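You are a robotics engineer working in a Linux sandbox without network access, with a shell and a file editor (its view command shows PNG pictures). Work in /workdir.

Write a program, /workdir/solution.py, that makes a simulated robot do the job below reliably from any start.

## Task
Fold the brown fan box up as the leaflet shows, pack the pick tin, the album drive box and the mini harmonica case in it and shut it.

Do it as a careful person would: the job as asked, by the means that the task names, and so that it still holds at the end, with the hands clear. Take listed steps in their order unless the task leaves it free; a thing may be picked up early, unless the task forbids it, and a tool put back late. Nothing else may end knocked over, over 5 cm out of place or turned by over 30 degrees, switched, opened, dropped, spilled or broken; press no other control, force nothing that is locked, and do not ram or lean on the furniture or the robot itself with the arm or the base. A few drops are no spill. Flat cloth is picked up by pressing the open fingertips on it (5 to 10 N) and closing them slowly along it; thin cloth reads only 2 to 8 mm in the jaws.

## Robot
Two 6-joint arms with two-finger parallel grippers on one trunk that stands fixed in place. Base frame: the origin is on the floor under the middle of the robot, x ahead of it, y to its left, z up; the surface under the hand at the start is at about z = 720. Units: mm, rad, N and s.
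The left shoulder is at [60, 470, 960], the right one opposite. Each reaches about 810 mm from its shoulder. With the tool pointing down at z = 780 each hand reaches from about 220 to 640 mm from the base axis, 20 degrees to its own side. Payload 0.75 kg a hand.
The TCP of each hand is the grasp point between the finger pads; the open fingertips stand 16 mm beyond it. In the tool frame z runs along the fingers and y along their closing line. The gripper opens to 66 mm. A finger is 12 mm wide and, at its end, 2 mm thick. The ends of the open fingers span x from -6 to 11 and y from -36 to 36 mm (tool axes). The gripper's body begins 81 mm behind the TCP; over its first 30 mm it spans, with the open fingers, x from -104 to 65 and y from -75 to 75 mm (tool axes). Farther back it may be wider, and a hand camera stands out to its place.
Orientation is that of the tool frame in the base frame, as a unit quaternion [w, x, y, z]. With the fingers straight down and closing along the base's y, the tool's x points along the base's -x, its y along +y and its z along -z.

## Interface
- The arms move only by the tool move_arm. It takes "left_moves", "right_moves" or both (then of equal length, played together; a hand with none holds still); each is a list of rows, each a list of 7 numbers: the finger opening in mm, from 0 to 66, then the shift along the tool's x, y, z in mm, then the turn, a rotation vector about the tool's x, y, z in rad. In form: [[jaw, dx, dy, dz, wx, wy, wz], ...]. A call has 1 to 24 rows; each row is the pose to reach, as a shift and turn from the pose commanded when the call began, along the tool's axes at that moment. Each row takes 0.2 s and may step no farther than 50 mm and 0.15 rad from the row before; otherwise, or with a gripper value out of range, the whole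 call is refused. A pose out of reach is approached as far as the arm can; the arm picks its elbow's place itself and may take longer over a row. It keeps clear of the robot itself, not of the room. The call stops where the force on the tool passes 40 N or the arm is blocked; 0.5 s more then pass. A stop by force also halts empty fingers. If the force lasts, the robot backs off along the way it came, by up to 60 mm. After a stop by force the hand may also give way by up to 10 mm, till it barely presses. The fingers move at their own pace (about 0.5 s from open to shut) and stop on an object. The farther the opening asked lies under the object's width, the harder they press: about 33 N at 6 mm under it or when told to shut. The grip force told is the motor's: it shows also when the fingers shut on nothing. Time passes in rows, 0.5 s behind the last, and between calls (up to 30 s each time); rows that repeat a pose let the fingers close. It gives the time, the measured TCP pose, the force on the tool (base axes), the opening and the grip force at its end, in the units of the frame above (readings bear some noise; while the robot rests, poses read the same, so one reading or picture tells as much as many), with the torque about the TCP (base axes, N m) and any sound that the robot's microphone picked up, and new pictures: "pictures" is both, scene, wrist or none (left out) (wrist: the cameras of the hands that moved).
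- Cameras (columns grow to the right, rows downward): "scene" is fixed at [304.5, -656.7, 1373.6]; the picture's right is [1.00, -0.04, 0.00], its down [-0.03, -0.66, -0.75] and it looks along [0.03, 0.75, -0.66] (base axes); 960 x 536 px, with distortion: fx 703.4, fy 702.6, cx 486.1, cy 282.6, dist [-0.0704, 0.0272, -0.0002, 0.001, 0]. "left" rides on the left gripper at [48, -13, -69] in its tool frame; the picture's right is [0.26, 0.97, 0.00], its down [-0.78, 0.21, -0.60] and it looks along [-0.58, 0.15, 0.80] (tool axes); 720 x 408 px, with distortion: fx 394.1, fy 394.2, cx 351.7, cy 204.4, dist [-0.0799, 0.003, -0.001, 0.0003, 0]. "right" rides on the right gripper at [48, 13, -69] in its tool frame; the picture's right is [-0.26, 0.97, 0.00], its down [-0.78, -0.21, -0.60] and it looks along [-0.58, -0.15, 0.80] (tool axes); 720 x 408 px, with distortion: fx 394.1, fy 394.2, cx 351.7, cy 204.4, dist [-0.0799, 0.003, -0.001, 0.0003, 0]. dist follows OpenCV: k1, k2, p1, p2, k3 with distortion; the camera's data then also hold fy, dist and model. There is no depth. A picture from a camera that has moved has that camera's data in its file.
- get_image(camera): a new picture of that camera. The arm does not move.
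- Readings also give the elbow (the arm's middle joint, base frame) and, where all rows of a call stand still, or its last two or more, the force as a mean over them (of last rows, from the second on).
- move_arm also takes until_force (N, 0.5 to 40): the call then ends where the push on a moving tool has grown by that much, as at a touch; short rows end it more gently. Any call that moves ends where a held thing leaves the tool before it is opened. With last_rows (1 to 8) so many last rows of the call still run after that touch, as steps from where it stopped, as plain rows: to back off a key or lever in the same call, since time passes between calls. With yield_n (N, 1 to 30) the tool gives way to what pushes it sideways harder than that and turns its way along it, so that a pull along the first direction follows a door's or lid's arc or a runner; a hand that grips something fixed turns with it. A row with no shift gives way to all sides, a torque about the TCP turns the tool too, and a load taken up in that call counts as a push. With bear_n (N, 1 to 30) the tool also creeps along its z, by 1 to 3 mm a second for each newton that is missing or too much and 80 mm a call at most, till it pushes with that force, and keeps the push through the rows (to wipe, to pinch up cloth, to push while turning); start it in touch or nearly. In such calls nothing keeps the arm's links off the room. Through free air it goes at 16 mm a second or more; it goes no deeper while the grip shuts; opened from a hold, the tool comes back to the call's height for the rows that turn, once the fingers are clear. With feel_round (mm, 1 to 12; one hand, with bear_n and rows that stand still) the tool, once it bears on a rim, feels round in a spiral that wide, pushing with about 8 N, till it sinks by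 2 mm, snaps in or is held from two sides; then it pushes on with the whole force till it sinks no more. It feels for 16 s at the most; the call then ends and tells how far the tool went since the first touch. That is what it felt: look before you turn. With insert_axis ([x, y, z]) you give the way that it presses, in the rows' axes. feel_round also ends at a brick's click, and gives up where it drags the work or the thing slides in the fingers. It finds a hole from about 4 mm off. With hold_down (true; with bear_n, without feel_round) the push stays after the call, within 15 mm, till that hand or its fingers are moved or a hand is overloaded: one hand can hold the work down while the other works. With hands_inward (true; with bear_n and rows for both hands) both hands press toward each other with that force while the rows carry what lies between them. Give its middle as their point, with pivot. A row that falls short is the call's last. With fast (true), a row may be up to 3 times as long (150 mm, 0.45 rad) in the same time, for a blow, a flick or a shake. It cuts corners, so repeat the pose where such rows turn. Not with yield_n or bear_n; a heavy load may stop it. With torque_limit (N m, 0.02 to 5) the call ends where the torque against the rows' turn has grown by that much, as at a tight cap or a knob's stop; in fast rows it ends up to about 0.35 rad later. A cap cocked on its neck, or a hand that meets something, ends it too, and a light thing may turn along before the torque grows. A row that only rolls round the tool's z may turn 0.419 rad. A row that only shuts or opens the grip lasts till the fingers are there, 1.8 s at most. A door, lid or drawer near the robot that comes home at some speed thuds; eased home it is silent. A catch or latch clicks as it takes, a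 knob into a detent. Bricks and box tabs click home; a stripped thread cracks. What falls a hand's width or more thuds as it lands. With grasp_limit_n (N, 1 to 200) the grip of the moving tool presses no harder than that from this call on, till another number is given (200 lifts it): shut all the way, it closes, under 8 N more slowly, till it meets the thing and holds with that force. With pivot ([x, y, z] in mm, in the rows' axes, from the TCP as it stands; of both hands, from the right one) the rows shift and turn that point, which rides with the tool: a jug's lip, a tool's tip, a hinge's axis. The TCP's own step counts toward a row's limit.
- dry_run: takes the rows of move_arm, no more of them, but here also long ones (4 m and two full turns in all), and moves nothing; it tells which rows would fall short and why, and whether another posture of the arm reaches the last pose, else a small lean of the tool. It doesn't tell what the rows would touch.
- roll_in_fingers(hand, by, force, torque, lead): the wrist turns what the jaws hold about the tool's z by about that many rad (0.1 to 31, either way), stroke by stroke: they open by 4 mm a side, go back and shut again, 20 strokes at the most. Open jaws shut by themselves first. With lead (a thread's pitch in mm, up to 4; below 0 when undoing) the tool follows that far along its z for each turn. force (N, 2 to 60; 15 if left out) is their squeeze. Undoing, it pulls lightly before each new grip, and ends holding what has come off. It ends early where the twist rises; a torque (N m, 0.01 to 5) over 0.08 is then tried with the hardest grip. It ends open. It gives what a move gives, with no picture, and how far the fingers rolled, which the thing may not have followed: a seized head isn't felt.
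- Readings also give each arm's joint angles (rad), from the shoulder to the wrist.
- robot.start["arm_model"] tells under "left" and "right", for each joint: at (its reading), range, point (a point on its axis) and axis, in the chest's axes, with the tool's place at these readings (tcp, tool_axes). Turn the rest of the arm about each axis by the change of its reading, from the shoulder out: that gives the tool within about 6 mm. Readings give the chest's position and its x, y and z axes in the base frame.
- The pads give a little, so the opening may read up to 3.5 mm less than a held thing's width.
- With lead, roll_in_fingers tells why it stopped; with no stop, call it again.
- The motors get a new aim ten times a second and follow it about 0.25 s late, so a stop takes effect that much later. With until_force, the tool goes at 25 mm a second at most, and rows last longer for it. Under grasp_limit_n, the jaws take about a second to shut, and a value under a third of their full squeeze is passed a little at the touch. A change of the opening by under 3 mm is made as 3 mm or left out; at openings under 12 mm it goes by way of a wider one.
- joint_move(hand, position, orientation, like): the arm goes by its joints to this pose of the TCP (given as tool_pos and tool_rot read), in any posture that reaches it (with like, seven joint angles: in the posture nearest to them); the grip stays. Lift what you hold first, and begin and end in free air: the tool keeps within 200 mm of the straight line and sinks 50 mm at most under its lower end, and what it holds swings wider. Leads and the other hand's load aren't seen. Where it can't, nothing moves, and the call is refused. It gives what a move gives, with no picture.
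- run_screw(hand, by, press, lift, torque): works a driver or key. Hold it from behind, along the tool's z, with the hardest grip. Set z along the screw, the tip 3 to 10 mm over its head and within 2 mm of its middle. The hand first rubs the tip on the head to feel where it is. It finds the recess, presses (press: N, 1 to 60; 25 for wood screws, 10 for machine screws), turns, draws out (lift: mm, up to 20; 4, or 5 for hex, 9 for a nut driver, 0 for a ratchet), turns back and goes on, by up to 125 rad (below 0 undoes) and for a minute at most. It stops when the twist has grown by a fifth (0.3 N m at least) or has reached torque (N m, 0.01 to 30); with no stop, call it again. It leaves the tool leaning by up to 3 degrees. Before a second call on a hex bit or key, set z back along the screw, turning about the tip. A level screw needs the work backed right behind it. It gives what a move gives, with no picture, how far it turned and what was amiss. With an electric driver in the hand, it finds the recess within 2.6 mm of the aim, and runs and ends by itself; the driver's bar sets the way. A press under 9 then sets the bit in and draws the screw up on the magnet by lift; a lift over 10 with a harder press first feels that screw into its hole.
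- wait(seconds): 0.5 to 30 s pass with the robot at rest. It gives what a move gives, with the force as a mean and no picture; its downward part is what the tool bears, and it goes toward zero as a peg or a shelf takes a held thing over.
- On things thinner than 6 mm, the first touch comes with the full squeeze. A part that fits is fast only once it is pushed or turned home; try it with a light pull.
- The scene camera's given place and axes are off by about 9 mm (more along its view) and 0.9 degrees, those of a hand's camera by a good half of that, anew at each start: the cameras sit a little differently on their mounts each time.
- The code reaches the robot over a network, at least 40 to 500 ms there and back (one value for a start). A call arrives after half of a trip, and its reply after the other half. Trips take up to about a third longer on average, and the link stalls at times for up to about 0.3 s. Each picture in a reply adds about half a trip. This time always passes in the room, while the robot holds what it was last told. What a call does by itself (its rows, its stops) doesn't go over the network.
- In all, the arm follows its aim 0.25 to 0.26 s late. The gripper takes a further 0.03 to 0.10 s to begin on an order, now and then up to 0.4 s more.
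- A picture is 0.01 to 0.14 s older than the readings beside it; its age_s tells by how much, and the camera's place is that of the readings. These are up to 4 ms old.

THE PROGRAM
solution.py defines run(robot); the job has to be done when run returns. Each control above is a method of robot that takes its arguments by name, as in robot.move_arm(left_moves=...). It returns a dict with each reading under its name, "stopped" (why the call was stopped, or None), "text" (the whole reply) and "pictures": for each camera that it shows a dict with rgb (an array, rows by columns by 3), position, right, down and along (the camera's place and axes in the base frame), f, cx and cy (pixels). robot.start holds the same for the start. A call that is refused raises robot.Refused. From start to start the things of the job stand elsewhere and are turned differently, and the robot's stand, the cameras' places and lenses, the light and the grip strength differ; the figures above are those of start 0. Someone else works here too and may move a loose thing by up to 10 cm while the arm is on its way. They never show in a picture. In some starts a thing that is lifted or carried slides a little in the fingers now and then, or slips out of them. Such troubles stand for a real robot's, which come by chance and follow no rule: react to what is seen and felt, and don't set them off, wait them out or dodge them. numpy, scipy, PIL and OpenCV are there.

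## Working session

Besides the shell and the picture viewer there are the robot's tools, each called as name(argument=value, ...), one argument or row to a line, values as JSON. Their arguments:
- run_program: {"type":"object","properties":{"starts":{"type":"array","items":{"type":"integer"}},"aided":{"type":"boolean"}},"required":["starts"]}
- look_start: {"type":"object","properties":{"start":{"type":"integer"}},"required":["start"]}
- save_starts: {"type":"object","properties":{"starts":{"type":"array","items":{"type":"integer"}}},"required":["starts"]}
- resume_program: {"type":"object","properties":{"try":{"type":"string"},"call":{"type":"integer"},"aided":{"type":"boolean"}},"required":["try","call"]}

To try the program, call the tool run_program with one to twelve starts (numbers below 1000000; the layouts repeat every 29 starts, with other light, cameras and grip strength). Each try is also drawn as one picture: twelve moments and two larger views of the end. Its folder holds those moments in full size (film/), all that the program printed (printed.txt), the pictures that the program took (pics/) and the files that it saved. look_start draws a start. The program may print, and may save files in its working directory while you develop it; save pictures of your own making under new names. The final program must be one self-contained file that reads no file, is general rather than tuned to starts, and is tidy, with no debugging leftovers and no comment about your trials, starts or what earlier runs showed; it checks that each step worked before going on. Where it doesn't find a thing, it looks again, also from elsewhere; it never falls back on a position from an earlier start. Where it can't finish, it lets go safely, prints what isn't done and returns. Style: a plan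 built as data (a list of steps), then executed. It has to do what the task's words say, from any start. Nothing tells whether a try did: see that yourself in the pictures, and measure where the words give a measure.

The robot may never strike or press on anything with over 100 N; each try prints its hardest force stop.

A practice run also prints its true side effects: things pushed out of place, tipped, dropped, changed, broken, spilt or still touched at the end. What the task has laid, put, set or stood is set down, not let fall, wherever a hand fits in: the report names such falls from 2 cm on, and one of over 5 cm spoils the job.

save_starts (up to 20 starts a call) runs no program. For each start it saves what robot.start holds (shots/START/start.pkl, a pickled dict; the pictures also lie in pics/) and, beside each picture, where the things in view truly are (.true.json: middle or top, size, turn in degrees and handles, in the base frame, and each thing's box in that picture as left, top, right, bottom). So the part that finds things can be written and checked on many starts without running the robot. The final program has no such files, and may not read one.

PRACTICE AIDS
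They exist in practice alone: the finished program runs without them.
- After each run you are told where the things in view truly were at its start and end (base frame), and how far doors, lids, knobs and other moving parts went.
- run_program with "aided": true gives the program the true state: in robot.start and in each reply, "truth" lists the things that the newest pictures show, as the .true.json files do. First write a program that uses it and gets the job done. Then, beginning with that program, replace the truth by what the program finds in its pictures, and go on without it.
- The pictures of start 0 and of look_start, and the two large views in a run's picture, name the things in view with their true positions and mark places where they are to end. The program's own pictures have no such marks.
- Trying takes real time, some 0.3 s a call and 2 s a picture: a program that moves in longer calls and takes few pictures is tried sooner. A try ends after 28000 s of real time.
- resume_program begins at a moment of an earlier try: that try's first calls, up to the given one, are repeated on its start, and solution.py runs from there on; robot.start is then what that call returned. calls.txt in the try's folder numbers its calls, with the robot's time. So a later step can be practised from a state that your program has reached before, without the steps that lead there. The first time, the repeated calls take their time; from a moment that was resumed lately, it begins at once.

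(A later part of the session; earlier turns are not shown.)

```bash
cd /workdir; cat src/d_move.py; sed -n 1,330p src/e_job.py
```

```text
# ------------------------------------------------------------------ motion

STIFFNESS = vec(43, 265, 227, 78, 37, 10.4) * 1000      # N mm per rad
FRICTION = vec(0.002, 0.015, 0.007, 0.002, 0.002, 0.002)  # rad by which a moving joint trails


def sag(q):
    """How far gravity pulls each joint off its command."""
    upper, fore = np.sin(q[1] + 0.196), np.sin(q[1] + q[2])
    return vec(0, 0.015 * upper + 0.0105 * fore, 0.0088 * fore, 0, 0, 0)


def quaternion(R):
    x, y, z, w = Rotation.from_matrix(R).as_quat()
    return [float(w), float(x), float(y), float(z)]


class Way:
    """A waypoint: the fingertips' pose, the opening, the force that they are to exert, the least force
    with which they are to press on the table besides, and mm per row on the way."""

    def __init__(self, tip, jaw=None, push=(0, 0, 0), pace=25.0, press=0.0):
        self.tip, self.jaw, self.push, self.pace = tip, jaw, np.r_[push, press].astype(float), pace


class Arm:
    """One arm's commanded state."""

    def __init__(self, name, reply):
        self.name, self.jaw, self.push = name, 66.0, np.zeros(4)
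        self.restart(reply)

    def restart(self, reply):
        """The robot now aims at the pose that it reads."""
        self.command = self.command_after_stop(reply)
        self.push = np.zeros(4)
        self.q = self.loaded = read_joints(reply, self.name)
        self.drag = np.zeros(6)

    def command_after_stop(self, reply):
        """A stop makes the robot aim at the pose it had then; unless it leans on the table it has sagged since."""
        q = read_joints(reply, self.name)
        return chain(self.name, q - sag(q) * 0.6 * (self.push[3] < 5))[0]

    def find_command(self, reply):
        """Work out what the robot aims at from where the free arm has come to rest."""
        q = read_joints(reply, self.name)
        self.command = chain(self.name, q - sag(q) + FRICTION * self.drag)[0]

    def command_for(self, q, push):
        """The TCP command that brings the soft joints to q while they exert push."""
        T, axes, points = chain(self.name, q)
        loaded = q + np.cross(axes, apply(T, TIP) - points) @ (push[:3] - EZ * push[3]) / STIFFNESS
        self.drag = np.clip(self.drag + (loaded - self.loaded) / 0.003, -1, 1)
        if push[3] > 0.5:
            self.drag[1:3] = 1, 0
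        self.q, self.loaded, self.push = q, loaded, push
        return chain(self.name, loaded - sag(q) + FRICTION * self.drag)[0]


class Rig:
    """The robot, moved in true coordinates."""

    def __init__(self, robot):
        self.robot, self.reply = robot, robot.start
        self.known, self.clicks = Estimate(), 0
        self.arms = {hand: Arm(hand, robot.start) for hand in HANDS}

    def tip(self, hand):
        """Where the fingertips are."""
        return self.known.tip(hand, read_joints(self.reply, hand))

    def goal(self, hand):
        """Where the fingertips were told to be."""
        return self.known.tip(hand, self.arms[hand].q)

    def swing(self, hand, q):
        """Go by the joints, through free air."""
        arm = self.arms[hand]
        before = dict(vars(arm))
        arm.command = arm.command_for(q, np.zeros(4))
        try:
            self.reply = self.robot.joint_move(
                hand=hand, position=arm.command[:3, 3].tolist(), orientation=quaternion(arm.command[:3, :3]),
                like=np.insert(q, 2, 0).tolist())
        except self.robot.Refused as refusal:
            vars(arm).update(before)
            raise Failed(f"the {hand} arm would not go: {refusal}") from None
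        if self.reply["stopped"]:
            for each in self.arms.values():
                each.restart(self.reply)
            raise Failed(f"the {hand} arm was stopped: {self.reply['stopped']}")

    def steps(self, hand, ways):
        """Rows (joints, opening, push) along straight lines through the waypoints."""
        arm = self.arms[hand]
        at, q, jaw, push, rows = self.goal(hand), arm.q, arm.jaw, arm.push, []
        for way in ways:
            angle = np.linalg.norm(turn_of(at[:3, :3].T @ way.tip[:3, :3]))
            length = np.linalg.norm(way.tip[:3, 3] - at[:3, 3])
            count = int(max(length / way.pace, angle / min(0.13, way.pace * 0.015), 0.5) + 0.999)
            end_jaw = jaw if way.jaw is None else way.jaw
            for u in np.arange(1, count + 1) / count:
                q = self.known.joints(hand, between(at, way.tip, u))
                if q is None:
                    raise Failed(f"the {hand} hand cannot reach {np.round(way.tip[:3, 3])}")
                rows.append((q, jaw + (end_jaw - jaw) * u, push + (way.push - push) * u))
            at, jaw, push = way.tip, end_jaw, way.push
        return rows

    def play(self, rows, pictures="none", kneading=False, **options):
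        """Play rows (joints, opening, push) of one hand or both. While kneading, card may leave the grip."""
        count = max(len(r) for r in rows.values())
        queue = [{hand: (self.arms[hand].command_for(mine[i][0], mine[i][2]), mine[i][1]) if i < len(mine) else None
                  for hand, mine in rows.items()} for i in range(count)]
        while queue:
            queue = self.subdivided(queue)
            moves = {}
            for hand in rows:
                arm, back = self.arms[hand], inverse(self.arms[hand].command)
                part = [row[hand] for row in queue[:24]]
                moves[hand + "_moves"] = [[float(jaw), *(back @ T)[:3, 3].tolist(), *turn_of((back @ T)[:3, :3]).tolist()]
                                          for T, jaw in part]
                arm.command, arm.jaw = part[-1]
            try:
                self.reply = self.robot.move_arm(pictures=pictures if len(queue) <= 24 else "none", **moves, **options)
            except self.robot.Refused as refusal:
                raise Failed(f"the arm would not go: {refusal}") from None
            self.clicks += str(self.reply.get("heard")).count("click")
            trouble = self.reply["stopped"] or ("out of reach" if "out of reach" in self.reply["text"] else None)
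            done = 24
            if trouble and kneading and "left the tool" in trouble:
                done = int(re.search(r"row (\d+)", trouble).group(1))
                queue += queue[-1:] * (done == len(queue))
                for hand, arm in self.arms.items():
                    arm.command = arm.command_after_stop(self.reply)
                    if hand not in rows:
                        arm.restart(self.reply)
            elif trouble:
                for arm in self.arms.values():
                    arm.restart(self.reply)
                raise Failed(f"the arm was stopped: {trouble}")
            queue = queue[done:]

    def subdivided(self, queue):
        """The rows of commands with more between them where a step would be too long."""
        last, out = {hand: (self.arms[hand].command, self.arms[hand].jaw) for hand in queue[0]}, []
        for row in queue:
            row = {hand: entry or last[hand] for hand, entry in row.items()}
            steps = [inverse(last[hand][0]) @ T for hand, (T, _) in row.items()]
            parts = 1 + int(max(max(np.linalg.norm(d[:3, 3]) / 48, np.linalg.norm(turn_of(d[:3, :3])) / 0.145) for d in steps))
            out += [{hand: (between(last[hand][0], T, (k + 1) / parts), jaw) for hand, (T, jaw) in row.items()}
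                    for k in range(parts)]
            last = row
        return out

    def move(self, pictures="none", **ways):
        self.play({hand: self.steps(hand, mine) for hand, mine in ways.items()}, pictures)




# --------------------------------------------------------------- the steps

PARK = vec(0.2, -0.3, 1.9, 0, 1.4, 0.2)
OTHER = {"left": "right", "right": "left"}
INWARD = {"left": -1, "right": 1}       # along the box's y, from a hand's side toward the other's
HOLD = 14.0
EDGE_PUSH = 8.0
DRAG = 3.0
CREEP = 0.15                            # how much farther than the card a finger that slides it goes
NEAR_SIDE_X, WORK_X = 392.0, 348.0
PRESS_LEANS = (16, 10), (4, 10), (-8, 10), (-8, 18), (-8, 26), (-8, 34)    # fingers that lean back dig in when pushed ahead
TOE_IN = 8.0                            # so that a leaning finger meets an edge with its lowest corner
FROM_ASIDE = {"lean": (-10, 0), "camera": -EX}
PACK_LEAN, ROW_END = 12.0, 64.0
BODY = np.array([(x, y, -97) for x in (-110, 60) for y in (-75, 75)] + [(0, -36, 0), (0, 36, 0)])
SHELF_X, SHELF_Z = 180.0, 860.0         # the arms stand on a shelf that the hands have to keep off


def tool(lean, camera):
    """Tool axes: the hand leans by (x, y) degrees from straight down and has its camera on the given side."""
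    z = -vec(*np.tan(np.radians(lean)), 1)
    return aim(z, np.cross(z, camera))


def raised(T, height):
    return pose(p=EZ * height) @ T


class Job(Rig):
    def __init__(self, robot):
        super().__init__(robot)
        self.held, self.last_seen, self.low, self.lid_ajar = set(), {}, None, 64.0

    def way(self, point, axes, jaw=0, push=(0, 0, 0), pace=25.0, press=0.0):
        """A waypoint given in the box frame."""
        B = self.known.box()
        return Way(B @ pose(axes, point), jaw, B[:3, :3] @ np.asarray(push, float), pace, press)

    def local(self, hand):
        """Where the fingertips are in the box frame."""
        return (inverse(self.known.box()) @ self.tip(hand))[:3, 3]

    def shelf_gap(self, hand, tip, spare=8):
        """How far a pose keeps the hand off the shelf, both as seen and as the robot reckons;
        minus infinity unless it is in reach with so much to spare."""
        q = self.known.joints(hand, tip, REACH - spare)
        if q is None:
            return -np.inf
        corners = np.r_[apply(tip, BODY), apply(chain(hand, q)[0], BODY + TIP)]
        return corners[corners[:, 2] < SHELF_Z, 0].min(initial=np.inf) - SHELF_X

    def near_x(self, hand, y, overhang):
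        """The box's x at which a hand can work so far from its middle on the robot's side."""
        tip = pose(tool((-5, -INWARD[hand] * 30), EY * INWARD[hand]), (NEAR_SIDE_X - overhang, y, TABLE))
        return np.clip(NEAR_SIDE_X + 18 - self.shelf_gap(hand, tip, 0), WORK_X, NEAR_SIDE_X + 25)

    def within_reach(self, hand, tip):
        """A pose in free air, drawn toward the shoulder as far as the reach asks for."""
        back = unit((shoulder(hand) - tip[:3, 3]) * (1, 1, 0))
        for shift in range(0, 80, 6):
            if self.known.joints(hand, pose(p=back * shift) @ tip, REACH - 3) is not None:
                return pose(p=back * shift) @ tip
        raise Failed(f"the {hand} hand cannot get to {np.round(tip[:3, 3])}")

    def rise(self, hand, height=120.0):
        """Lift a hand clear; one that holds the card goes back along its fingers."""
        at = self.goal(hand)
        way_up = at[:3, 2] / at[2, 2] if hand in self.held else EZ
        self.held.discard(hand)
        now = at[2, 3] - TABLE
        if now < height - 5:
            stages = [pose(p=way_up * (z - now)) @ at for z in (now + 6, 62, height) if z > now]
            self.move(**{hand: [Way(at)] + [Way(self.within_reach(hand, stage)) for stage in stages]})

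    def fly(self, hand, tip, height=120.0):
        """Go to above a pose, over everything."""
        self.rise(hand, min(height, 120))
        self.swing(hand, self.known.joints(hand, self.within_reach(hand, raised(tip, max(0, TABLE + height - tip[2, 3])))))

    def park(self, hand):
        if np.abs(self.arms[hand].q - PARK).max() > 0.05:
            self.rise(hand)
            self.swing(hand, PARK)

    def slant(self, hand, point, axes, least, spare=0.0):
        """The least lean at which the hand reaches a point of the box, if possible with so much of the
        shoulder's travel to spare; axes gives the tool's axes for a lean."""
        for lowest in (Q_HIGH[1] - spare, Q_HIGH[1]):
            for lean in range(least, 49, 2):
                q = self.known.joints(hand, self.way(point, axes(lean)).tip, REACH - 8)
                if q is not None and q[1] <= lowest:
                    return lean
        raise Failed(f"the {hand} hand cannot reach the box where it lies")

    def hold(self, hand, spot, camera=None):
        """Hold the card down at a spot with the shut fingers, the hand leaning to its own side."""
        def axes(lean):
            return tool((42 - 1.5 * lean, -INWARD[hand] * lean), EY * INWARD[hand] if camera is None else camera)

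        R = axes(self.slant(hand, (*spot, 0), axes, 30, 0.03))
        self.park(OTHER[hand])
        self.fly(hand, self.way((*spot, 0), R).tip)
        self.move(**{hand: [self.way((*spot, 14), R)] + [self.way((*spot, 4), R, pace=4, press=HOLD * u) for u in (0, 0.6, 1)]})
        self.held.add(hand)

    def work(self, hand, ways, pictures="none", **options):
        """Move a hand while the other, if it holds the card, takes up part of its push."""
        rows = {hand: self.steps(hand, ways)}
        holder = OTHER[hand]
        if holder in self.held:
            rows[holder] = [(self.arms[holder].q, 0, vec(*(-0.7 * push[:2]), 0, HOLD)) for _, _, push in rows[hand]]
        self.play(rows, pictures, **options)

    # ---- looking

    def viewpoint(self, hand, target, distance, lean=(0, 22), camera=None):
        """A pose from which the hand's camera sees target just past the fingertips, or None.
        The lean's y counts toward the hand's own side; it is raised where the reach asks for that."""
        for more in (0, 8, 16, 24):
            R = tool((lean[0], -INWARD[hand] * (lean[1] + more)), EY * INWARD[hand] if camera is None else camera)
            tip = pose(R, target + R @ unit(self.known.camera_at_tip[hand][:3, 3]) * distance)
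            if self.shelf_gap(hand, tip) > 10:
                return tip
        return None

    def snap(self, hand, tip=None, cameras="wrist"):
        """Pictures with the jaws open, from a pose or from where the hand is."""
        if tip is not None:
            self.fly(hand, tip, tip[2, 3] - TABLE)
        self.move(cameras, **{hand: [Way(self.goal(hand), 66)]})
        return [Picture(self.reply, camera) for camera in (hand, "scene") if camera in self.reply["pictures"]]

    def look(self, hand, spot, distance=170.0, cameras="wrist", **stance):
        """Find the box again, looking down on a spot of it; from farther and with the other hand if need be."""
        self.known.loosen_box(4, 2)
        for eye, farther in ((hand, 0), (hand, 130), (OTHER[hand], 130)):
            if OTHER[eye] not in self.held or eye != hand:
                self.park(OTHER[eye])
            tip = self.viewpoint(eye, apply(self.known.box(), (*spot, 0)), distance + farther, **stance)
            if tip is None:
                continue
            pictures = self.snap(eye, tip, "both" if farther else cameras)
            if self.known.see(pictures[0]):
                for picture in pictures[1:]:
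                    self.known.see(picture)
                return pictures
            if self.known.find(pictures, 135, 40):
                return pictures
        raise Failed("the box is not to be seen")

    def overview(self):
        """Pictures of the whole table, from all three cameras."""
        for hand in HANDS:
            self.park(hand)
        pictures = [Picture(self.robot.get_image(camera="scene"), "scene")]
        for hand, x, y in (("right", 340, -90), ("right", 440, -60), ("left", 340, 250), ("left", 450, 220)):
            self.park(OTHER[hand])
            pictures += self.snap(hand, self.viewpoint(hand, vec(x, y, TABLE), 350))
        return pictures

    def survey(self):
        """Find the blank and the free table round it."""
        pictures = self.overview()
        self.known = find_blank(pictures)
        self.plan_places(self.known.obstacles(pictures + self.calibrate("left")))

    def plan_places(self, obstacles):
        """Find the free part of the table, and choose the box's y within it for the stages of the work."""
        x, y, _ = obstacles.T
        lane, left = (x > 250) & (x < 480), y > apply(self.known.box(), BLANK_MIDDLE)[1]
        self.low, self.high, self.heap = y[lane & ~left].max(initial=-450), y[lane & left].min(initial=660), obstacles[left & (x < 520)]
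        self.ahead = x[(x > 500) & (y > self.low + 80) & (y < self.high - 80)].min(initial=680)
        self.flat_y = self.low + np.clip(self.high - self.low - 302, 188, 200)
        self.roll_y = min(self.flat_y, max(self.low + 98, 20))
        self.lid_y = max(self.low + 86, min(self.high - 400, -20))
        self.pack_y = max(self.lid_y, min(self.high - 340, -60))

    def calibrate(self, hand):
        """Look at the flat blank in several postures, to learn how the arm and its camera truly sit."""
        self.park(OTHER[hand])
        inward, pictures, seen = EY * INWARD[hand], [], 0
        ends = sorted((vec(0, 130, 0), vec(0, -105, 0)), key=lambda end: apply(self.known.box(), end) @ inward)
        for end, x, distance, lean, camera in (
                (0, -60, 130, (0, 25), inward), (1, 50, 150, (-15, 30), inward + EX), (0, 70, 110, (10, 18), inward),
                (0, 0, 190, (0, 25), -EX), (1, -40, 150, (12, 12), inward - EX), (0, 70, 130, (-5, 5), -EX)):
            tip = self.viewpoint(hand, apply(self.known.box(), ends[end]) + EX * x, distance, lean, camera)
            if tip is not None:
                pictures += self.snap(hand, tip)
                seen += self.known.see(pictures[-1], 45, 10) or self.known.find(pictures[-1:], 135, 40)
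        if seen < 2:
            raise Failed(f"the {hand} camera does not see the flat box")
        for y in (56, 110, 0, 160, -50, 200):
            tip = self.viewpoint(hand, apply(self.known.box(), (0, y, 0)) + inward * 25, 60)
            if tip is not None:
                pictures += self.snap(hand, tip)
                fingers = fit_fingers(pictures)
                if fingers is not None:
                    self.known.camera_at_tip[hand] = fingers
                    return pictures
        raise Failed(f"the {hand} fingers are not to be seen over the card")

    # ---- bringing the blank into place

    def middle_for(self, yaws, wish):
        """The place nearest to wish at which the middle of the blank, turned by any of these yaws, leaves it free."""
        corners = np.concatenate([(np.concatenate(SLABS) - BLANK_MIDDLE) @ rot_z(yaw).T for yaw in yaws])
        least, most = self.low + 8 - corners[:, 1].min(), self.high - 22 - corners[:, 1].max()
        y = max(min(max(wish[1], least), most), least - 18)
        return vec(min(wish[0], self.ahead - 12 - corners[:, 0].max()), y, TABLE)

    def pressing(self, hand, path, leans=PRESS_LEANS):
        """Poses of the shut fingers on the card at these points, with the first lean that is in reach; or None."""
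        for ahead, lean in leans:
            R = tool((ahead, -INWARD[hand] * lean), EY * INWARD[hand])
            tips = [pose(R, (*point[:2], TABLE + CARD + 5.5 * sind(lean))) for point in path]
            if all(self.shelf_gap(hand, tip, 12) > 14 for tip in tips):
                return tips
        return None

    def slide(self, **paths):
        """Slide the card under the shut fingers of one hand or both, which go through these poses."""
        ways = {}
        for hand, tips in paths.items():
            pulls = [unit((b - a)[:3, 3] + 1e-6 * EX) * DRAG for a, b in zip(tips, tips[1:])]
            ways[hand] = ([Way(raised(tips[0], 12), 0), Way(tips[0], 0, pace=5), Way(tips[0], 0, press=5)],
                          [Way(tip, 0, pull, 40, 5) for tip, pull in zip(tips, pulls[:1] + pulls)]
                          + [Way(tips[-1], 0, pulls[-1], press=5)] * 2 + [Way(tips[-1], 0, press=5), Way(tips[-1], 0)],
                          [Way(raised(tips[-1], 80), 0)])
        for hand in paths:
            self.fly(hand, ways[hand][0][0].tip, 80)
        for part in range(3):
            self.move(**{hand: ways[hand][part] for hand in paths})

    def shove(self, hand, spot, shift):
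        """Slide the card by a spot of it, at first more sideways than ahead or back."""
        u = np.linspace(0, 1, 2 + int(np.linalg.norm(shift) / 9))
        tips = self.pressing(hand, apply(self.known.box(), spot)[:2] + np.c_[u ** 2, u] * shift * (1 + CREEP))
        if tips is None:
            raise Failed(f"the {hand} hand cannot reach the box")
        self.park(OTHER[hand])
        self.slide(**{hand: tips})
        self.known.x[:2] += shift
        self.known.loosen_box(8, 5)

    def plan_stroke(self, stroke, wish):
        """The blank's pose after it has turned by stroke and neared wish, and the best paths of two fingertips on it."""
        yaw, middle = self.known.x[2], apply(self.known.box(), BLANK_MIDDLE)
        goal = self.middle_for([yaw + stroke], wish)
        u = np.linspace(0, 1, 2 + int((abs(stroke) * 170 + np.linalg.norm(goal - middle)) / 11))
        middles = np.array([self.middle_for(yaw + stroke * (v + vec(0, 0.1)), middle + (goal - middle) * v) for v in u])
        middles += np.outer(np.clip(1 - 4 * u, 0, 1), middle - middles[0])
        boxes = [pose(rot_z(yaw + stroke * v), place) @ pose(p=-BLANK_MIDDLE) for v, place in zip(u, middles)]
        spots = [FACE_POINT]
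        for before, after in zip(boxes, boxes[1:]):
            spots.append(spots[-1] + CREEP * (spots[-1] - apply(inverse(after) @ before, spots[-1])))
        safe = inland(FACE_POINT + 2.5 * (np.array(spots) - FACE_POINT)).min(0) > 11
        paths = np.array([apply(B, points[safe]) for B, points in zip(boxes, spots)]).swapaxes(0, 1)
        apart = (paths[:, None, :, 1] - paths[None, :, :, 1]).min(2)
        tips = functools.cache(lambda hand, k: self.pressing(hand, paths[k]))
        for left, right in sorted(np.argwhere(apart > 150), key=lambda pair: -apart[tuple(pair)]):
            if tips("left", left) and tips("right", right):
                return boxes[-1], tips("left", left), tips("right", right)
        return None

    def wish(self):
        """Where the middle of the blank is to lie."""
        return vec(NEAR_SIDE_X, self.flat_y + BLANK_MIDDLE[1])

    def unhook(self, caught):
        """Hold the blank, tug the cloth off it where it is caught, and lay the cloth back."""
        points = apply(self.known.box(), FACE_POINT[inland(FACE_POINT) > 30])
        points = sorted(points, key=lambda point: np.linalg.norm(point - caught + 250 * EY))
        hold = next(filter(None, (self.pressing("right", [point]) for point in points)), None)
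        pinch = self.pressing("left", [caught + 8 * EY], PRESS_LEANS[2:])
        if hold is None or pinch is None:
            raise Failed("the hands cannot get at the blank and the cloth on it")

        def cloth(pull, height, jaw=0, pace=8.0, twist=0.0):
            return Way(pose(p=(0, pull, height)) @ pinch[0] @ pose(rot_z(twist)), jaw, pace=pace)

        self.park("left")
        self.fly("right", hold[0])
        self.move(right=[Way(raised(hold[0], 12), 0), Way(hold[0], pace=5), Way(hold[0], press=10), Way(hold[0], press=20)])
        self.fly("left", pinch[0], 140)
        self.move(left=[cloth(0, 60, 66, 25), cloth(0, 5, 66)] + [cloth(0, 5)] * 5)
        self.move(left=[cloth(12 * k, 9 + 2 * k, twist=0.7 * (-1) ** k) for k in range(1, 6)] + [cloth(60, 20)] * 3)
        free = self.reply["left_width"] > 1.5 and (self.goal("left") - self.tip("left"))[1, 3] < 10
        self.move(left=[cloth(30, 12 + 15 * free), cloth(5, 12)] + [cloth(5, 12, 50)] * 3 + [cloth(5, 140, 50, 20)])
        self.rise("right")
        if not free:
            raise Failed("the cloth is caught fast on the blank")

    def free_blank(self):
        """Slide the blank to where it has room to turn."""
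        for nearest in (40, 40, 80, 80):
            goal = self.middle_for(self.known.x[2] + vec(-0.3, 0, 0.3), self.wish())
            shift = (goal - apply(self.known.box(), BLANK_MIDDLE))[:2]
            if np.linalg.norm(shift) < nearest and shift[1] > -10:
                return self.calibrate("right")
            depths = inland(apply(inverse(self.known.box()), self.heap))
            if (depths > -3).sum() > 6:
                self.unhook(self.heap[depths > -6].mean(0))
            self.shove("left", BLANK_MIDDLE, shift)
            pictures = self.overview()
            if not self.known.find(pictures, 135, 40):
                raise Failed("the flat box is not to be seen")
            self.plan_places(self.known.obstacles(pictures))
        raise Failed("the blank does not come free")

    def turn_blank(self):
        """Turn the blank, under two fingertips, till its lid points to the left."""
        wish = self.wish()
        for _ in range(10):
            yaw = wrapped(self.known.x[2])
            off = apply(self.known.box(), BLANK_MIDDLE) - self.middle_for([0], wish)
            if abs(yaw) < np.radians(3) and np.abs(off).max() < 7:
                return
            ways_round = [-yaw] + [np.sign(yaw) * 2 * np.pi - yaw] * int(abs(yaw) > 2.4)
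            plans = (self.plan_stroke(np.clip(left, -most, most), wish - (nearer, 0))
                     for nearer in (0, 40) for left in ways_round for most in np.radians((70, 55, 40, 25)))
            plan = next(filter(None, plans), None)
            if plan is None:
                raise Failed("the hands cannot turn the blank where it lies")
            self.park("right")
            self.slide(left=plan[1], right=plan[2])
            self.known.x[:3] = *plan[0][:2, 3], yaw_of(plan[0])
            self.known.loosen_box(10, 8)
            self.look("left", BLANK_MIDDLE[:2], 250, "both")
```

```bash
cd /workdir; sed -n 330,600p src/e_job.py
```

```text
            self.look("left", BLANK_MIDDLE[:2], 250, "both")
        raise Failed("the blank would not turn")

    # ---- folding

    def bring(self, x, y, locked=False):
        """Have the middle of the box's floor lie at a place; with no x, at any that is good to work at."""
        x = np.clip(self.known.x[0], WORK_X, NEAR_SIDE_X) if x is None else x
        for _ in range(4):
            shift = (x, y) - self.known.x[:2]
            if np.all(np.abs(shift) < (9, 9 if locked else 14)) and (abs(wrapped(self.known.x[2])) < 0.1 or not locked):
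                return
            hand = "left" if self.known.x[1] > -20 else "right"
            if locked:
                self.carry(x, y)
            else:
                self.shove(hand, vec(0, 15, 0), shift)
            self.look(hand, (0, 20), 230)
        raise Failed("the box would not slide")

    def ready(self, hand, held_at, spot, camera=None):
        """Have the other hand hold the card, and know where it lies under this one."""
        for _ in range(4):
            if OTHER[hand] in self.held and np.linalg.norm(self.local(OTHER[hand]) - (*held_at, 4)) < 14:
                return
            self.hold(OTHER[hand], held_at, camera)
            self.look(hand, spot)
        raise Failed("the box will not keep still")

    def check(self, hand, spot, crease, hoped, least, **stance):
        """Look at a crease that has just been worked; from farther off too where it is unclear or too flat."""
        self.known.expect(crease, hoped, 25)
        for distance in (170, 260):
            self.look(hand, spot, distance, **stance)
            if self.known.doubt(crease) < 12 and self.known.angle(crease) >= least:
                return
            if distance == 170:
                self.known.expect(crease, self.known.angle(crease), 25)
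        if self.known.angle(crease) < least:
            raise Failed(f"the {crease} stands at {self.known.angle(crease):.0f} degrees")

    def meet_edge(self, hand, tip, out, push, down):
        """Set the outer finger on the table beside an edge and slide it up to it; tip is the pose at which
        it should touch. Gives how much farther out than that it does."""
        out = self.known.box()[:3, :3] @ out
        for farther in (0, 4, 8):
            edge, beside = (pose(p=out * gap) @ tip for gap in (farther, 4 + 1.5 * farther))
            self.work(hand, [Way(raised(beside, 7), 66), Way(beside, pace=3), Way(beside, press=down)])
            self.work(hand, [Way(edge, push=-out * push * u, press=max(down * v, 1))
                             for u, v in ((0.3, 1), (0.6, 1), (0.8, 1), (1, 1), (1, 0.7), (1, 0.4), (1, 0), (1, 0))])
            met = (self.tip(hand) - edge)[:3, 3] @ out
            if met > -6.5:
                return farther + np.clip(met, -2.5, 2)
            self.work(hand, [Way(raised(edge, 7))])
        raise Failed("the finger slides over the edge")

    def lift_edge(self, hand, crease, hinge, out, width, axes, spring, press=0.0):
        """Turn a flat panel up by pressing the outer finger's pad against its edge; once it stands off
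        the table, get the finger lower behind it and fold it over. spring is the crease's resistance at the edge."""
        across = axes[:, 1] * np.sign(axes[:, 1] @ out)
        corner = 5 * abs(axes[2, 0])
        inward = unit((self.known.box()[:3, 3] - shoulder(hand))[:2]) @ (self.known.box()[:3, :3] @ out)[:2]

        def at(x, z, push=(0, 0, 0), down=0.0, pace=5.0):
            return self.way(hinge + out * x + EZ * (z + corner) - across * 33, axes, 66, push, pace, down)

        def arc(angle, push, bend, below=0.0, radius=width, pace=8.0):
            spoke = out * cosd(angle) + EZ * sind(angle)
            ahead = EZ * cosd(angle) - out * sind(angle)
            return at(radius * cosd(angle), radius * sind(angle) - below, ahead * bend - spoke * push, pace=pace)

        flat = self.known.angle(crease) < 20 or self.known.doubt(crease) > 12
        self.known.expect(crease, self.known.angle(crease), 25)
        self.fly(hand, at(width + 4, 0).tip)
        if flat:
            hinge = hinge + out * self.meet_edge(hand, at(width, 0).tip, out, EDGE_PUSH, 4.5 + 2.5 * inward)
            self.work(hand, [at(width, 0, -out * EDGE_PUSH, 1)] * 2
                      + [arc(a, EDGE_PUSH, min(spring, a / 16)) for a in (2.5, 5, 8, 11, 14, 18, 23, 28, 34, 40, 46)])
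            self.work(hand, [arc(46, 0, 0), arc(31, 0, 0, radius=width + 12, pace=15), at(width + 8, 12, pace=15)])
        self.work(hand, [at(width + 8, 12, pace=25), at(width + 6, 2), *[at(width + 6, 2)] * 2])
        self.work(hand, [at(width - 2, 2, -out * 5 * u) for u in (0.4, 0.8, 1)]
                  + [arc(a, 5, min(spring, a / 16), 9) for a in (18, 24, 30, 36, 42, 48)]
                  + [arc(48 + 42 * u, 5 * (1 - u), spring, 9 + 3 * u) for u in np.arange(1, 7) / 6])
        if press:
            radius = width - 16
            self.work(hand, [arc(a, 0, spring * 1.2, -2, radius) for a in range(100, 141, 10)])
            for force in np.minimum(spring * 1.2 + 1.5 * np.arange(11), press):
                spoke = self.local(hand) + across * 33 - hinge - EZ * (corner + 3)
                reached = np.degrees(np.arctan2(spoke[2], spoke @ out))
                radius += 0.6 * np.clip(width - 11 - np.hypot(spoke[2], spoke @ out), -8, 3)
                self.work(hand, [arc(np.clip(reached + 6, 140, 164), 0, force, -3, radius)] * 3)
            self.work(hand, [arc(a, 0, 0, 0, width - 10 + (164 - a) * 0.25, 15) for a in range(144, 60, -20)])
        self.rise(hand)

    def lift_sideways(self, hand, crease, hinge, width, spring, press, least_lean):
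        s, e = np.sign(hinge[0]), -INWARD[hand]

        def axes(lean):
            return tool((2 + s * (7 - TOE_IN * np.tan(np.radians(lean))), lean * e), vec(s * sind(TOE_IN), -e, 0))

        lean = self.slant(hand, hinge + EX * s * (width - 21), axes, least_lean)
        self.lift_edge(hand, crease, hinge, EX * s, width, axes(lean), spring, press)

    def fold_side(self, mark):
        s = int(mark + "1")
        hand = "left" if self.flat_y > 0 else "right"
        e = -INWARD[hand]
        self.bring(self.near_x(hand, self.flat_y, 110) if s < 0 else None, self.flat_y)
        self.ready(hand, (0, -35 * e), (0, 70 * e))
        self.lift_sideways(hand, "side" + mark, vec(86.5 * s, 12 * e, 0), 48, 3.3, 12, 22)
        for end in ("front", "back"):
            self.known.expect(f"{end} ear{mark}", -40, 20)
        self.check(hand, (0, 70 * e), "side" + mark, 93, 86)

    def fold_ear(self, end, mark):
        """Sweep an ear round with the outer finger, whose touching face is kept upright."""
        hand = "left" if end == "back" else "right"
        s, e, crease, upto = int(mark + "1"), -INWARD[hand], f"{end} ear{mark}", 150

        def at(x, y, z, jaw, lean=3, push=(0, 0), pace=10):
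            R = tool((lean * s, slant * e), -EY * e)
            across = R[:, 1] * np.sign(R[0, 1] * s)
            return self.way(vec(x * s, y * e, z) - across * jaw / 2, R, jaw, (push[0] * s, push[1] * e, 0), pace)

        def swept(angle, radius=38.0, bend=1.0):
            ahead = -vec(cosd(angle), sind(angle))
            x, y = vec(88, 66) + radius * vec(-sind(angle), cosd(angle)) + (0, 5 * sind(angle))
            return at(x, y, 11, np.interp(angle, (60, 105), (44, 24)), np.interp(angle, (60, 105, 150), (3, -13, -17)), ahead * bend * 1.2)

        self.bring(self.near_x(hand, self.flat_y + 72 * e, 97) if s < 0 else WORK_X if end == "front" else None, self.flat_y)
        self.ready(hand, (0, -35 if end == "back" else 20), (0, 70 * e))
        slant = max(self.slant(hand, vec(x * s, y * e, z), lambda lean: tool((tilt * s, lean * e), -EY * e), 20)
                    for x, y, z, tilt in ((98, 72, 11, 3), (76, 44, 11, 3), (56, 34, 7, -17)))
        ways = [at(128, 72, 62, 60, pace=25), at(128, 72, 11, 60, pace=12), at(118, 92, 11, 56, push=(-0.8, 0.5)), at(104, 102, 11, 50, push=(-1, 0))]
        if self.known.angle(crease) > 20:
            ways = [at(116, 100, 62, 20, pace=25), at(116, 100, 11, 20, pace=12)]
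        self.fly(hand, ways[0].tip)
        self.work(hand, ways + [swept(angle) for angle in range(0, 61, 15)])
        self.work(hand, [swept(angle) for angle in range(75, upto + 1, 15)] + [swept(upto)] * 12)
        self.work(hand, [swept(angle, bend=0) for angle in range(upto - 20, 50, -20)])
        if end == "front":
            self.work(hand, [at(55, 92, 62, 44, pace=20), at(104, 44, 62, 56, pace=25), at(104, 44, 35, 56, pace=15),
                             at(86.5, 44, 35, 56, push=(-1.5, 0), pace=6), at(86.5, 44, 35, 56, push=(-1.5, 0))])
            self.work(hand, [at(100, 44, 35, 56)])
        self.rise(hand)
        self.known.expect("side" + mark, self.known.angle("side" + mark), 10)
        self.check(hand, (50 * s, 75 * e), crease, 85, 65)

    def across_front(self, y, z, lean, jaw, finger, push=(0, 0), pace=10.0, down=0.0):
        """A waypoint for the right hand closing across the front wall; (y, z) is the place of the outer
        (finger -1) or the inner (1) fingertip."""
        middle = vec(0, y, z) - finger * jaw / 2 * vec(0, cosd(lean), sind(lean))
        return self.way(middle, tool((0, -lean), -EX), jaw, (0, *push), pace, down)

    def lip_front(self):
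        """Bend the inner wall up off the table, by the outer finger's pad against its edge."""
        def at(y, z, push=(0, 0), pace=5.0, down=0.0):
            return self.across_front(y + off, z, 8, 66, -1, push, pace, down)

        def arc(angle):
            spoke, ahead = vec(-cosd(angle), sind(angle)), vec(sind(angle), cosd(angle))
            return at(*(vec(-122, 0) + 48 * spoke), ahead * min(4, angle / 9) - spoke * 9, 8)

        off = 0.0
        self.bring(WORK_X, self.flat_y)
        self.ready("right", (0, 20), (0, -70))
        self.fly("right", at(-175, 0).tip)
        off = -self.meet_edge("right", at(-170, 0).tip, -EY, 9, 1.5)
        self.work("right", [at(-170, 0, (9, 0), down=1)] * 2 + [arc(a) for a in (2.5, 5, 8, 11, 14, 18, 23, 28, 28)])
        for angle in range(33, 64, 5):
            self.work("right", [arc(angle)] * 2)
            _, y, z = self.local("right") - 33 * vec(0, cosd(8), sind(8)) - (0, off - 122, 0)
            if np.arctan2(z, -y) > np.radians(41):
                break
        self.work("right", [at(-157, 33), at(-180, 32, pace=15)])
        if np.hypot(y, z) < 35:
            raise Failed("the finger slipped off the edge")
        self.known.expect("top", 1, 2)
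        self.known.expect("inner", 12, 5)

    def raise_front(self):
        """Push the inner wall up, lift the front wall by the fold at its end, then get under it and stand it up."""
        def at(y, z, push=(0, 0), pace=10.0):
            return self.across_front(y, z, 28, 66, -1, push, pace)

        def arc(angle, radius, bend, squeeze=0.0):
            spoke, ahead = vec(-cosd(angle), sind(angle)), vec(sind(angle), cosd(angle))
            return at(*(vec(-69, 0) + radius * spoke), ahead * bend - spoke * squeeze, 8)

        self.ready("right", (0, 20), (0, -70))
        self.known.expect("front", self.known.angle("front"), 25)
        if self.local("right")[2] > 60:
            self.fly("right", at(-184, 40).tip)
        self.work("right", [at(-184, 40, pace=25), at(-182, 14, pace=25), at(-178, 2), arc(2, 92, 1), arc(8, 88, 1.3), arc(16, 83, 1.5), arc(23, 77, 2)])
        self.work("right", [at(-135, 18, (1, 0)), at(-128, 6, (2, 0)), at(-124, 2, (4, 0)), at(-124, 2, (6, 0))]
                  + [arc(a, 55, min(4, a / 4), 6) for a in (5, 9, 14, 20, 27, 34, 41, 48, 48, 48)])
        self.work("right", [arc(46, 56, 0), arc(25, 62, 0), at(-130, 4), at(-118, 4, (1, 0))]
                  + [arc(a, r, 3.5) for a, r in ((14, 45), (25, 42), (40, 41), (55, 41), (70, 41), (84, 41))])
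        self.work("right", [arc(84, 41, 3.5)] * 5 + [at(-85, 45, pace=15), at(-125, 60, pace=15), at(-150, 100, pace=25)])
        self.known.expect("top", 4, 3)
        self.known.expect("inner", 16, 5)
        self.check("right", (0, -90), "front", 45, 33, **FROM_ASIDE)

    def roll_front(self):
        def inner(y, z, lean, jaw, push=(0, 0), pace=8.0):
            return self.across_front(y, z, lean, jaw, 1, push, pace)

        def over(angle):
            spoke, ahead = vec(sind(angle), cosd(angle)), vec(cosd(angle), -sind(angle))
            return inner(*(vec(-69, 49.1) + 17 * spoke - 1.1 * ahead), 28 - angle / 11, 45, min(3 + angle / 15, 8) * ahead)

        def outer(z, lean, jaw, push, pace=5.0):
            return self.across_front(-70 + (48 - z) * min(0, sind(lean)), z, lean, jaw, -1, push, pace)

        self.bring(WORK_X, self.roll_y)
        self.ready("right", (0, 20), (0, -70))
        self.fly("right", inner(-150, 110, 28, 45).tip)
        self.work("right", [inner(-150, 110, 28, 45, pace=25), inner(-150, 55, 28, 45, pace=20), inner(-125, 56, 28, 45, (1, 0), 12),
                            inner(-98, 64, 28, 45, (2, 0)), inner(-75, 66, 28, 45, (3, 0))])
        self.work("right", [over(a) for a in range(0, 106, 15)] + [over(105)], kneading=True)
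        self.work("right", [outer(27, 10, 41, (3, -6)), outer(21, 3, 36, (2, -9))], kneading=True)
        self.work("right", [outer(14, -3, 35, (2, -12)), outer(4, -3, 35, (2, -18))] + [outer(4, -3, 35, (2, -18))] * 2, kneading=True)
        self.work("right", [outer(8, -3, 35, (2, 0))] * 2, kneading=True)
        self.work("right", [outer(8, -3, 20, (2, 0))] * 3, kneading=True)
        self.work("right", [self.across_front(-65, 7, -3, 0, 0)] * 4, kneading=True)
        self.work("right", [self.across_front(-65, 6, -3, 0, 0, (-6, -3))], kneading=True)
        self.work("right", [inner(-61, 4, -3, jaw, (-7, -6)) for jaw in (12, 16, 20, 20, 20, 20)], kneading=True)
        self.work("right", [self.across_front(-65, 4, 0, 24, 0), self.across_front(-65, 30, 3, 30, 0),
                            self.across_front(-65, 66, 8, 30, 0, pace=20)])
        self.arms["right"].find_command(self.reply)
        self.known.expect("top", 82, 3)
        self.known.expect("inner", 98, 3)
        self.check("right", (0, -30), "front", 90, 80)
        self.known.lock({"front": 89.5, "top": 84, "inner": 95, "front ear+": 90, "front ear-": 90, "side+": 90, "side-": 90})

    def press_down(self, x, y, force):
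        """Press on the box at the height of its rim with the ends of the shut fingers."""
        R = tool((0, -2), EY)
        self.fly("right", self.way((x, y, 0), R).tip)
        self.move(right=[self.way((x, y, 72), R), self.way((x, y, 51), R, pace=5)]
                  + [self.way((x, y, 50), R, push=-EZ * force * u) for u in (0.3, 0.7, 1, 1, 1, 0)])

    def lock_front(self):
        """Unless the tabs have clicked into the floor, press on the front wall's top till they do."""
        for x in (0, 35, -35):
            if self.clicks < 2:
                self.press_down(x, -64, 15)
                self.look("right", (0, -30))

    def pinch_front(self, z):
        self.park("left")
        self.fly("right", self.across_front(-65, z, 2, 36, 0).tip)
        self.move(right=[self.across_front(-65, height, 2, 32, 0, pace=15) for height in (62, 62, z)])
        self.move(right=[self.across_front(-65, z, 2, 0, 0)] * 3)

    def let_go_front(self, z):
        self.move(right=[self.across_front(-65, z, 2, 30, 0)] * 3)
        self.rise("right")

    def carry(self, x, y):
        """Slide the box by its front wall."""
        self.pinch_front(27)
        self.known.x[:3] = x, y, 0
        self.move(right=[self.across_front(-65, 28, 2, 0, 0)] + [self.across_front(-65, 27, 2, 0, 0)] * 2)
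        self.let_go_front(27)

    def hold_lid(self):
        """Have the right hand hold the flat lid down; the farther off the box has to lie, the nearer to the back wall."""
        far = np.clip((self.lid_y - 15) / 35, 0, 1)
        self.bring(self.near_x("left", self.lid_y + 184, 98), self.lid_y - 11 * far, True)
        self.ready("left", (-15 - 15 * far, 138 - 9 * far), (0, 260), -EX)
```

```bash
cd /workdir; sed -n 600,830p src/e_job.py; cat dev/k3.py; cat dev/mk.py
```

```text
        self.ready("left", (-15 - 15 * far, 138 - 9 * far), (0, 260), -EX)

    def crease_wing(self, mark):
        s = int(mark + "1")
        self.hold_lid()
        self.lift_sideways("left", "wing" + mark, vec(82 * s, 177 + 7 * s, 0), 40.5, 3.5, 10, 30)
        self.check("left", (-30 * s, 270), "wing" + mark, 100, 94)

    def crease_flap(self):
        self.hold_lid()
        self.lift_edge("left", "flap", vec(0, 245.4, 0), EY, 39.6, tool((0, 12), -EX), 4.3)
        self.check("left", (0, 270), "flap", 45, 33)

    def behind_lid(self, point, lean, push=(0, 0), pace=12.0):
        """A waypoint (y, z) for the shut left fingers, the hand leaning back from the lid."""
        return self.way((0, *point), tool((0, lean), -EY), 0, (0, *push), pace)

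    def on_lid(self, back, lid, along, lean, push=0.0, pace=12.0):
        """The same for a place on the lid's outside, with the two creases at these angles."""
        spoke, normal = vec(cosd(back + lid), sind(back + lid)), vec(-sind(back + lid), cosd(back + lid))
        hinge = vec(69 + 48 * cosd(back), 1.2 + 48 * sind(back))
        return self.behind_lid(hinge + spoke * along - normal * (1.2 + 5 * abs(normal @ (cosd(lean), -sind(lean)))),
                               lean, normal * push, pace)

    def under_lid(self, corner, slope, push=0.0, pace=12.0):
        """The same with the lid's far edge at corner and the lid at that slope, resting on the fingers."""
        along = vec(cosd(max(slope, 63)), sind(max(slope, 63)))
        normal = vec(-along[1], along[0])
        return self.behind_lid(corner - along * 30 - normal * 6, 40, vec(-sind(slope), cosd(slope)) * push, pace)

    def raise_back(self):
        def pinch(tilt):
            way = self.across_front(-65, 14, 2, 0, 0, pace=15)
            B = self.known.box()
            way.tip = B @ about(vec(0, -70, 0), EX, tilt) @ inverse(B) @ way.tip
            return way

        def lifted(back, lid, push=1.3):
            corner = vec(69, 1) + 48 * vec(cosd(back), sind(back)) + 128.4 * vec(cosd(back + lid), sind(back + lid))
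            return self.under_lid(corner, back + lid, push)

        self.bring(None, self.lid_y, True)
        self.pinch_front(14)
        self.move(right=[pinch(tilt) for tilt in range(4, 21, 4)])
        self.fly("left", self.under_lid(vec(266, 180), 20).tip)
        self.move(left=[self.under_lid(vec(236, 104), 20, pace=20), self.under_lid(vec(225, 100), 20, pace=6)])
        self.move(right=[pinch(tilt) for tilt in range(16, -1, -4)], left=[lifted(24, 12, 0.6)])
        self.move(left=[lifted(back, 14 + back / 20) for back in range(30, 91, 10)])
        self.move(left=[lifted(90, 30, 1.8)] * 25)
        self.move(left=[lifted(back, 8, 0) for back in (80, 65, 50, 35)] + [self.under_lid(vec(266, 180), 20, pace=20)])
        self.let_go_front(14)
        self.known.expect("lid", 10, 8)
        self.known.expect("flap", self.known.angle("flap"), 6)
        self.check("right", (0, 0), "back", 42, 25)

    # ---- packing

    def contents(self):
        """Look into the box. Gives the items that lie in it, with their corners in the box frame."""
        inside = {}
        for name, item in self.known.find_items(self.look("right", (0, -10))[0]).items():
            self.last_seen[name] = item
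            corners = apply(inverse(self.known.box()) @ item.pose,
                            [(a * item.length / 2, b * item.width / 2, 0) for a in (-1, 1) for b in (-1, 1)])
            if np.abs(corners[:, :2].mean(0)).max() < 69:
                inside[name] = corners
        return inside

    def grip(self, item):
        """The fingertips' pose for taking an item across its width, leaning sideways no more than need be."""
        for way_round in (1, -1):
            ahead, across = item.pose[:3, :2].T * way_round
            for side in sorted(range(-20, 21, 2), key=abs):
                tip = pose(tool(across[:2] * side - ahead[:2] * PACK_LEAN, ahead),
                           item.pose[:3, 3] + EZ * max(5, item.width / 2 * abs(sind(side)) + 1))
                if self.shelf_gap("right", tip, 4) > 1:
                    return tip
        raise Failed("the item lies out of reach")

    def hover(self, name):
        """Go over where an item was last seen, and follow it if it has moved. Gives it once it is between the fingers."""
        for _ in range(4):
            if name not in self.last_seen:
                break
            aimed = self.last_seen.pop(name)
            item = self.known.find_items(self.snap("right", raised(self.grip(aimed), 85))[0]).get(name)
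            if item:
                self.last_seen[name] = item
                if np.linalg.norm((item.pose - aimed.pose)[:3, 3]) < 12:
                    return item
        return None

    def seek(self, name):
        """Find an item, from as many places as it takes, and end over it."""
        spots = [(x, self.low + y, distance) for y, distance in ((-40, 240), (-110, 200), (40, 220)) for x in (380, 490, 290, 560)]
        for x, y, distance in spots:
            item = self.hover(name)
            if item:
                return item
            tip = self.viewpoint("right", vec(x, y, TABLE), distance, (0, 14))
            if tip is not None:
                self.last_seen.update(self.known.find_items(self.snap("right", tip)[0]))
        raise Failed(f"the {name} is not to be seen")

    def slot(self, item, others):
        """Where in the box the fingers have room to put an item: its x, and the height of what it will lie on."""
        xs = np.arange(ROW_END - item.width / 2, item.width / 2 - ROW_END - 5, -1)
        gaps = np.min([xs * 0 + 8] + [np.maximum(c[:, 0].min() - xs, xs - c[:, 0].max()) - item.width / 2 for c in others], 0)
        return (xs[gaps.argmax()], CARD) if gaps.max() > 2 else (0, CARD + 21)

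    def pack(self, name):
        def stowed(corners):
            return np.abs(corners[:, 0]).max() < 76 and corners[:, 1].min() > -54

        self.bring(WORK_X, self.pack_y, True)
        inside = self.contents()
        if name not in inside or not stowed(inside.pop(name)):
            item = self.seek(name)
            self.take(item, *self.slot(item, inside.values()))
            inside = self.contents()
            if name not in inside or not stowed(inside[name]):
                raise Failed(f"the {name} does not lie in the box as it should")

    def take(self, item, x, floor):
        """Lift an item over the front wall and set it down in the box."""
        tip, R = self.grip(item), tool((0, -PACK_LEAN), EY)
        depth, jaw = tip[2, 3] - item.pose[2, 3], min(item.width + 18, 66)

        def over(z, jaw=0, pace=25.0, y=4):
            return self.way((x, y, depth + z), R, jaw, pace=pace)

        self.move(right=[Way(raised(tip, 45), jaw), Way(raised(tip, 24), jaw), Way(tip, jaw, pace=8), Way(tip, jaw)])
        if (self.tip("right") - tip)[2, 3] > 6.5:
            raise Failed("the fingers came down on something")
        self.play({"right": self.steps("right", [Way(tip, 0)] * 7)}, grasp_limit_n=20)
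        if not -6 < self.reply["right_width"] - item.width < 4:
            raise Failed("the fingers missed the item")
        try:
            self.move(right=[Way(raised(tip, 8), pace=6), Way(raised(tip, 72)), over(74)])
            self.move(right=[over(floor + 26, pace=15)])
            x += np.clip(x - self.local("right")[0], -3, 3)
            self.move(right=[over(floor - 1, pace=6), over(floor - 1)])
        except Failed:
            if self.reply["right_width"] > item.width - 6:
                above = raised(self.goal("right"), TABLE + 90 - self.goal("right")[2, 3])
                self.move(right=[Way(above), Way(raised(tip, 72)), Way(raised(tip, 20)), Way(tip, pace=6)])
            raise
        self.move(right=[over(floor - 1, item.width + 5)] * 4)
        self.move(right=[over(30, item.width + 5, 10, 2), over(110, item.width + 5, y=-10)])

    # ---- shutting

    def before_flap(self, point, push=(0, 0), pace=8.0):
        return self.way((0, *point), tool((0, -40), -EX), 0, (0, *push), pace)

    def set_lid_ajar(self):
        """Push the lid over with the left hand, while the right one keeps the box from sliding. A lid that
        has been bent before is pushed at its crease first, so that its wings pass over the ears."""
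        self.park("left")
        self.fly("right", self.before_flap((-90, 36)).tip)
        self.move(right=[self.before_flap((-90, 38), pace=25), self.before_flap((-73, 38))])
        self.fly("left", self.behind_lid((250, 140), 50).tip)
        if self.known.angle("back") + self.known.angle("lid") < 68:
            self.move(left=[self.on_lid(42, 3, 112, 55, 0, 25)]
                      + [self.on_lid(back, 10, 115 - (back - 50) / 3, 55 - (back - 50) / 4, 1.3) for back in (55, 65, 75, 85)])
            self.move(left=[self.on_lid(90, lid, 100 - (lid - 15), 45, 2) for lid in (15, 25, 35, 42)])
            ways = [self.on_lid(90, lid, 73 + (lid - 42) / 3, 42, 2.5, 8) for lid in (48, 54, 60)]
        else:
            self.move(left=[self.behind_lid((135, 62), 45, pace=25)]
                      + [self.on_lid(back, 42, 18, 45, (back - 45) / 10, 8) for back in (50, 60, 70, 80, 90)])
            ways = [self.on_lid(90, lid, along, 42, force, 8) for lid, along, force in ((52, 18, 4.5), (57, 35, 3.5), (61, 60, 2.5))]
        self.move(left=ways + [self.on_lid(90, self.lid_ajar, 81, 42, 2.5, 8)] * 2)

    def tuck_flap(self):
        """The right fingers get under the flap's edge and guide it in behind the front wall while the lid comes down."""
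        self.move(right=[self.before_flap(point, pace=15) for point in ((-100, 55), (-98, 82), (-86, 82))])
        self.move(right=[self.before_flap(point, (force, 0), 5)
                         for point, force in (((-81, 76), 1), ((-75, 70), 2), ((-66, 65), 3), ((-55, 62), 4), ((-55, 62), 4))])
        _, y, z = self.local("right")
        if y + z > 7.5:
            self.lid_ajar -= 2.5
            raise Failed("the flap has got under the fingers")
        for angles in ((69, 72, 72), (75, 77, 77)):
            self.move(left=[self.on_lid(90, lid, 81, 42, 4, 4) for lid in angles])
            if (self.tip("left") - self.goal("left"))[2, 3] > 11:
                raise Failed("the lid will not go down")
        self.move(right=[self.before_flap((-65, 64)), self.before_flap((-100, 82), pace=20), self.before_flap((-140, 120), pace=25)])
        self.move(left=[self.on_lid(90, lid, 81, 42, force, 4) for lid, force in ((81, 3), (85, 2), (85, 2), (85, 0))]
                  + [self.behind_lid((0, 120), 42, pace=25)])

    def shut(self):
        self.bring(WORK_X, self.pack_y, True)
        try:
            self.set_lid_ajar()
            self.tuck_flap()
            for crease, angle in (("back", 88), ("lid", 88), ("flap", 86), ("back ear+", 90), ("back ear-", 90)):
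                self.known.expect(crease, angle, 2)
            if len(self.contents()) > 1:
                raise Failed("the lid has sprung open")
        except Failed:
            for crease, sprung_back in (("back", 48), ("lid", 38), ("flap", 52)):
                self.known.expect(crease, sprung_back, 12)
            raise

    def press_lid(self):
        self.press_down(0, -58, 8)
        self.check("right", (0, 0), "lid", 92, 86, **FROM_ASIDE)

    def withdraw(self):
        """Let go of what the fingers hold, and bring both hands clear."""
        for hand in reversed(HANDS):
            with contextlib.suppress(Failed):
                self.swing(hand, read_joints(self.reply, hand))
                if self.arms[hand].jaw < self.reply[hand + "_width"] - 3:
                    self.move(**{hand: [Way(self.goal(hand), min(self.reply[hand + "_width"] + 12, 66))] * 4})
                self.held.add(hand)
                self.rise(hand)
            self.swing(hand, PARK)

    def recover(self):
        """After a step went wrong: bring the hands clear and see where the box now is."""
        self.withdraw()
        if self.low is not None:
            self.known.loosen_box(15, 5)
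            self.look("left" if self.known.x[1] > 60 else "right", (0, 0), 230)

SH=dict(zip([p[0] for p in PLAN],'survey free place s- s+ be- be+ fe- fe+ lip front roll lock w+ w- flap back tin album harm shut home clear'.split()))
def mk(p):
    def f(g):
        for k in range(4):
            try:
                p[1](g,*p[2:])
                if p[1] is Job.free_blank: print('room',g.low,g.high,g.ahead)
                return
            except Failed as e:
                print('!! FAILED',SH[p[0]],g.robot.n,e)
                try: g.recover()
                except Failed as e: print('!! recover failed',e)
        raise SystemExit
    return SH[p[0]],f
def run(robot): dev(robot,[mk(p) for p in PLAN[:UPTO and list(SH.values()).index(UPTO)+1]])
#!/usr/bin/env python3
# mk.py experiment.py [calNN.pkl | RUN step [as_step]]
import os,sys,glob,pickle,zlib,base64,py_compile
a=sys.argv[1:]; st={}
if len(a)==2: st={'cal':pickle.load(open('/workdir/dev/'+a[1],'rb'))}
elif len(a)>2:
    st={'many':[]}
    for run in a[1].split(','):
        d=glob.glob(f'/workdir/runs/{run}*')[0]; one=pickle.loads(pickle.load(open(d+'/states.pkl','rb'))[a[2]])
        if len(a)>3: one['step']=a[3]
        one['run']=d.split('/')[-1]; one['pos']=[l['r']['right_tool_pos'] for l in pickle.load(open(d+'/log.pkl','rb')) if l['n']<=one['n'] and 'right_tool_pos' in l['r']][-1]
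        st['many'].append(one); print('resume',one['run'],'call',one['n'])
s=''.join(open(f).read() for f in sorted(glob.glob('/workdir/src/[a-z]_*.py')))+open('/workdir/dev/dbg.py').read()
s=s.replace("        if agree < 35 or",'''        self.note = f"{picture.camera[0]}{agree}/{against}/{surprise:.0f}"\n        if agree < 35 or''')
s+="UPTO=%r; VERBOSE=%r\n"%(os.environ.get('UPTO'),bool(os.environ.get('V')))
s+="STATE='%s'\n"%base64.b64encode(zlib.compress(pickle.dumps(st))).decode()+open('/workdir/dev/'+a[0]).read()
open('/workdir/solution.py','w').write(s); py_compile.compile('/workdir/solution.py',doraise=True)
```

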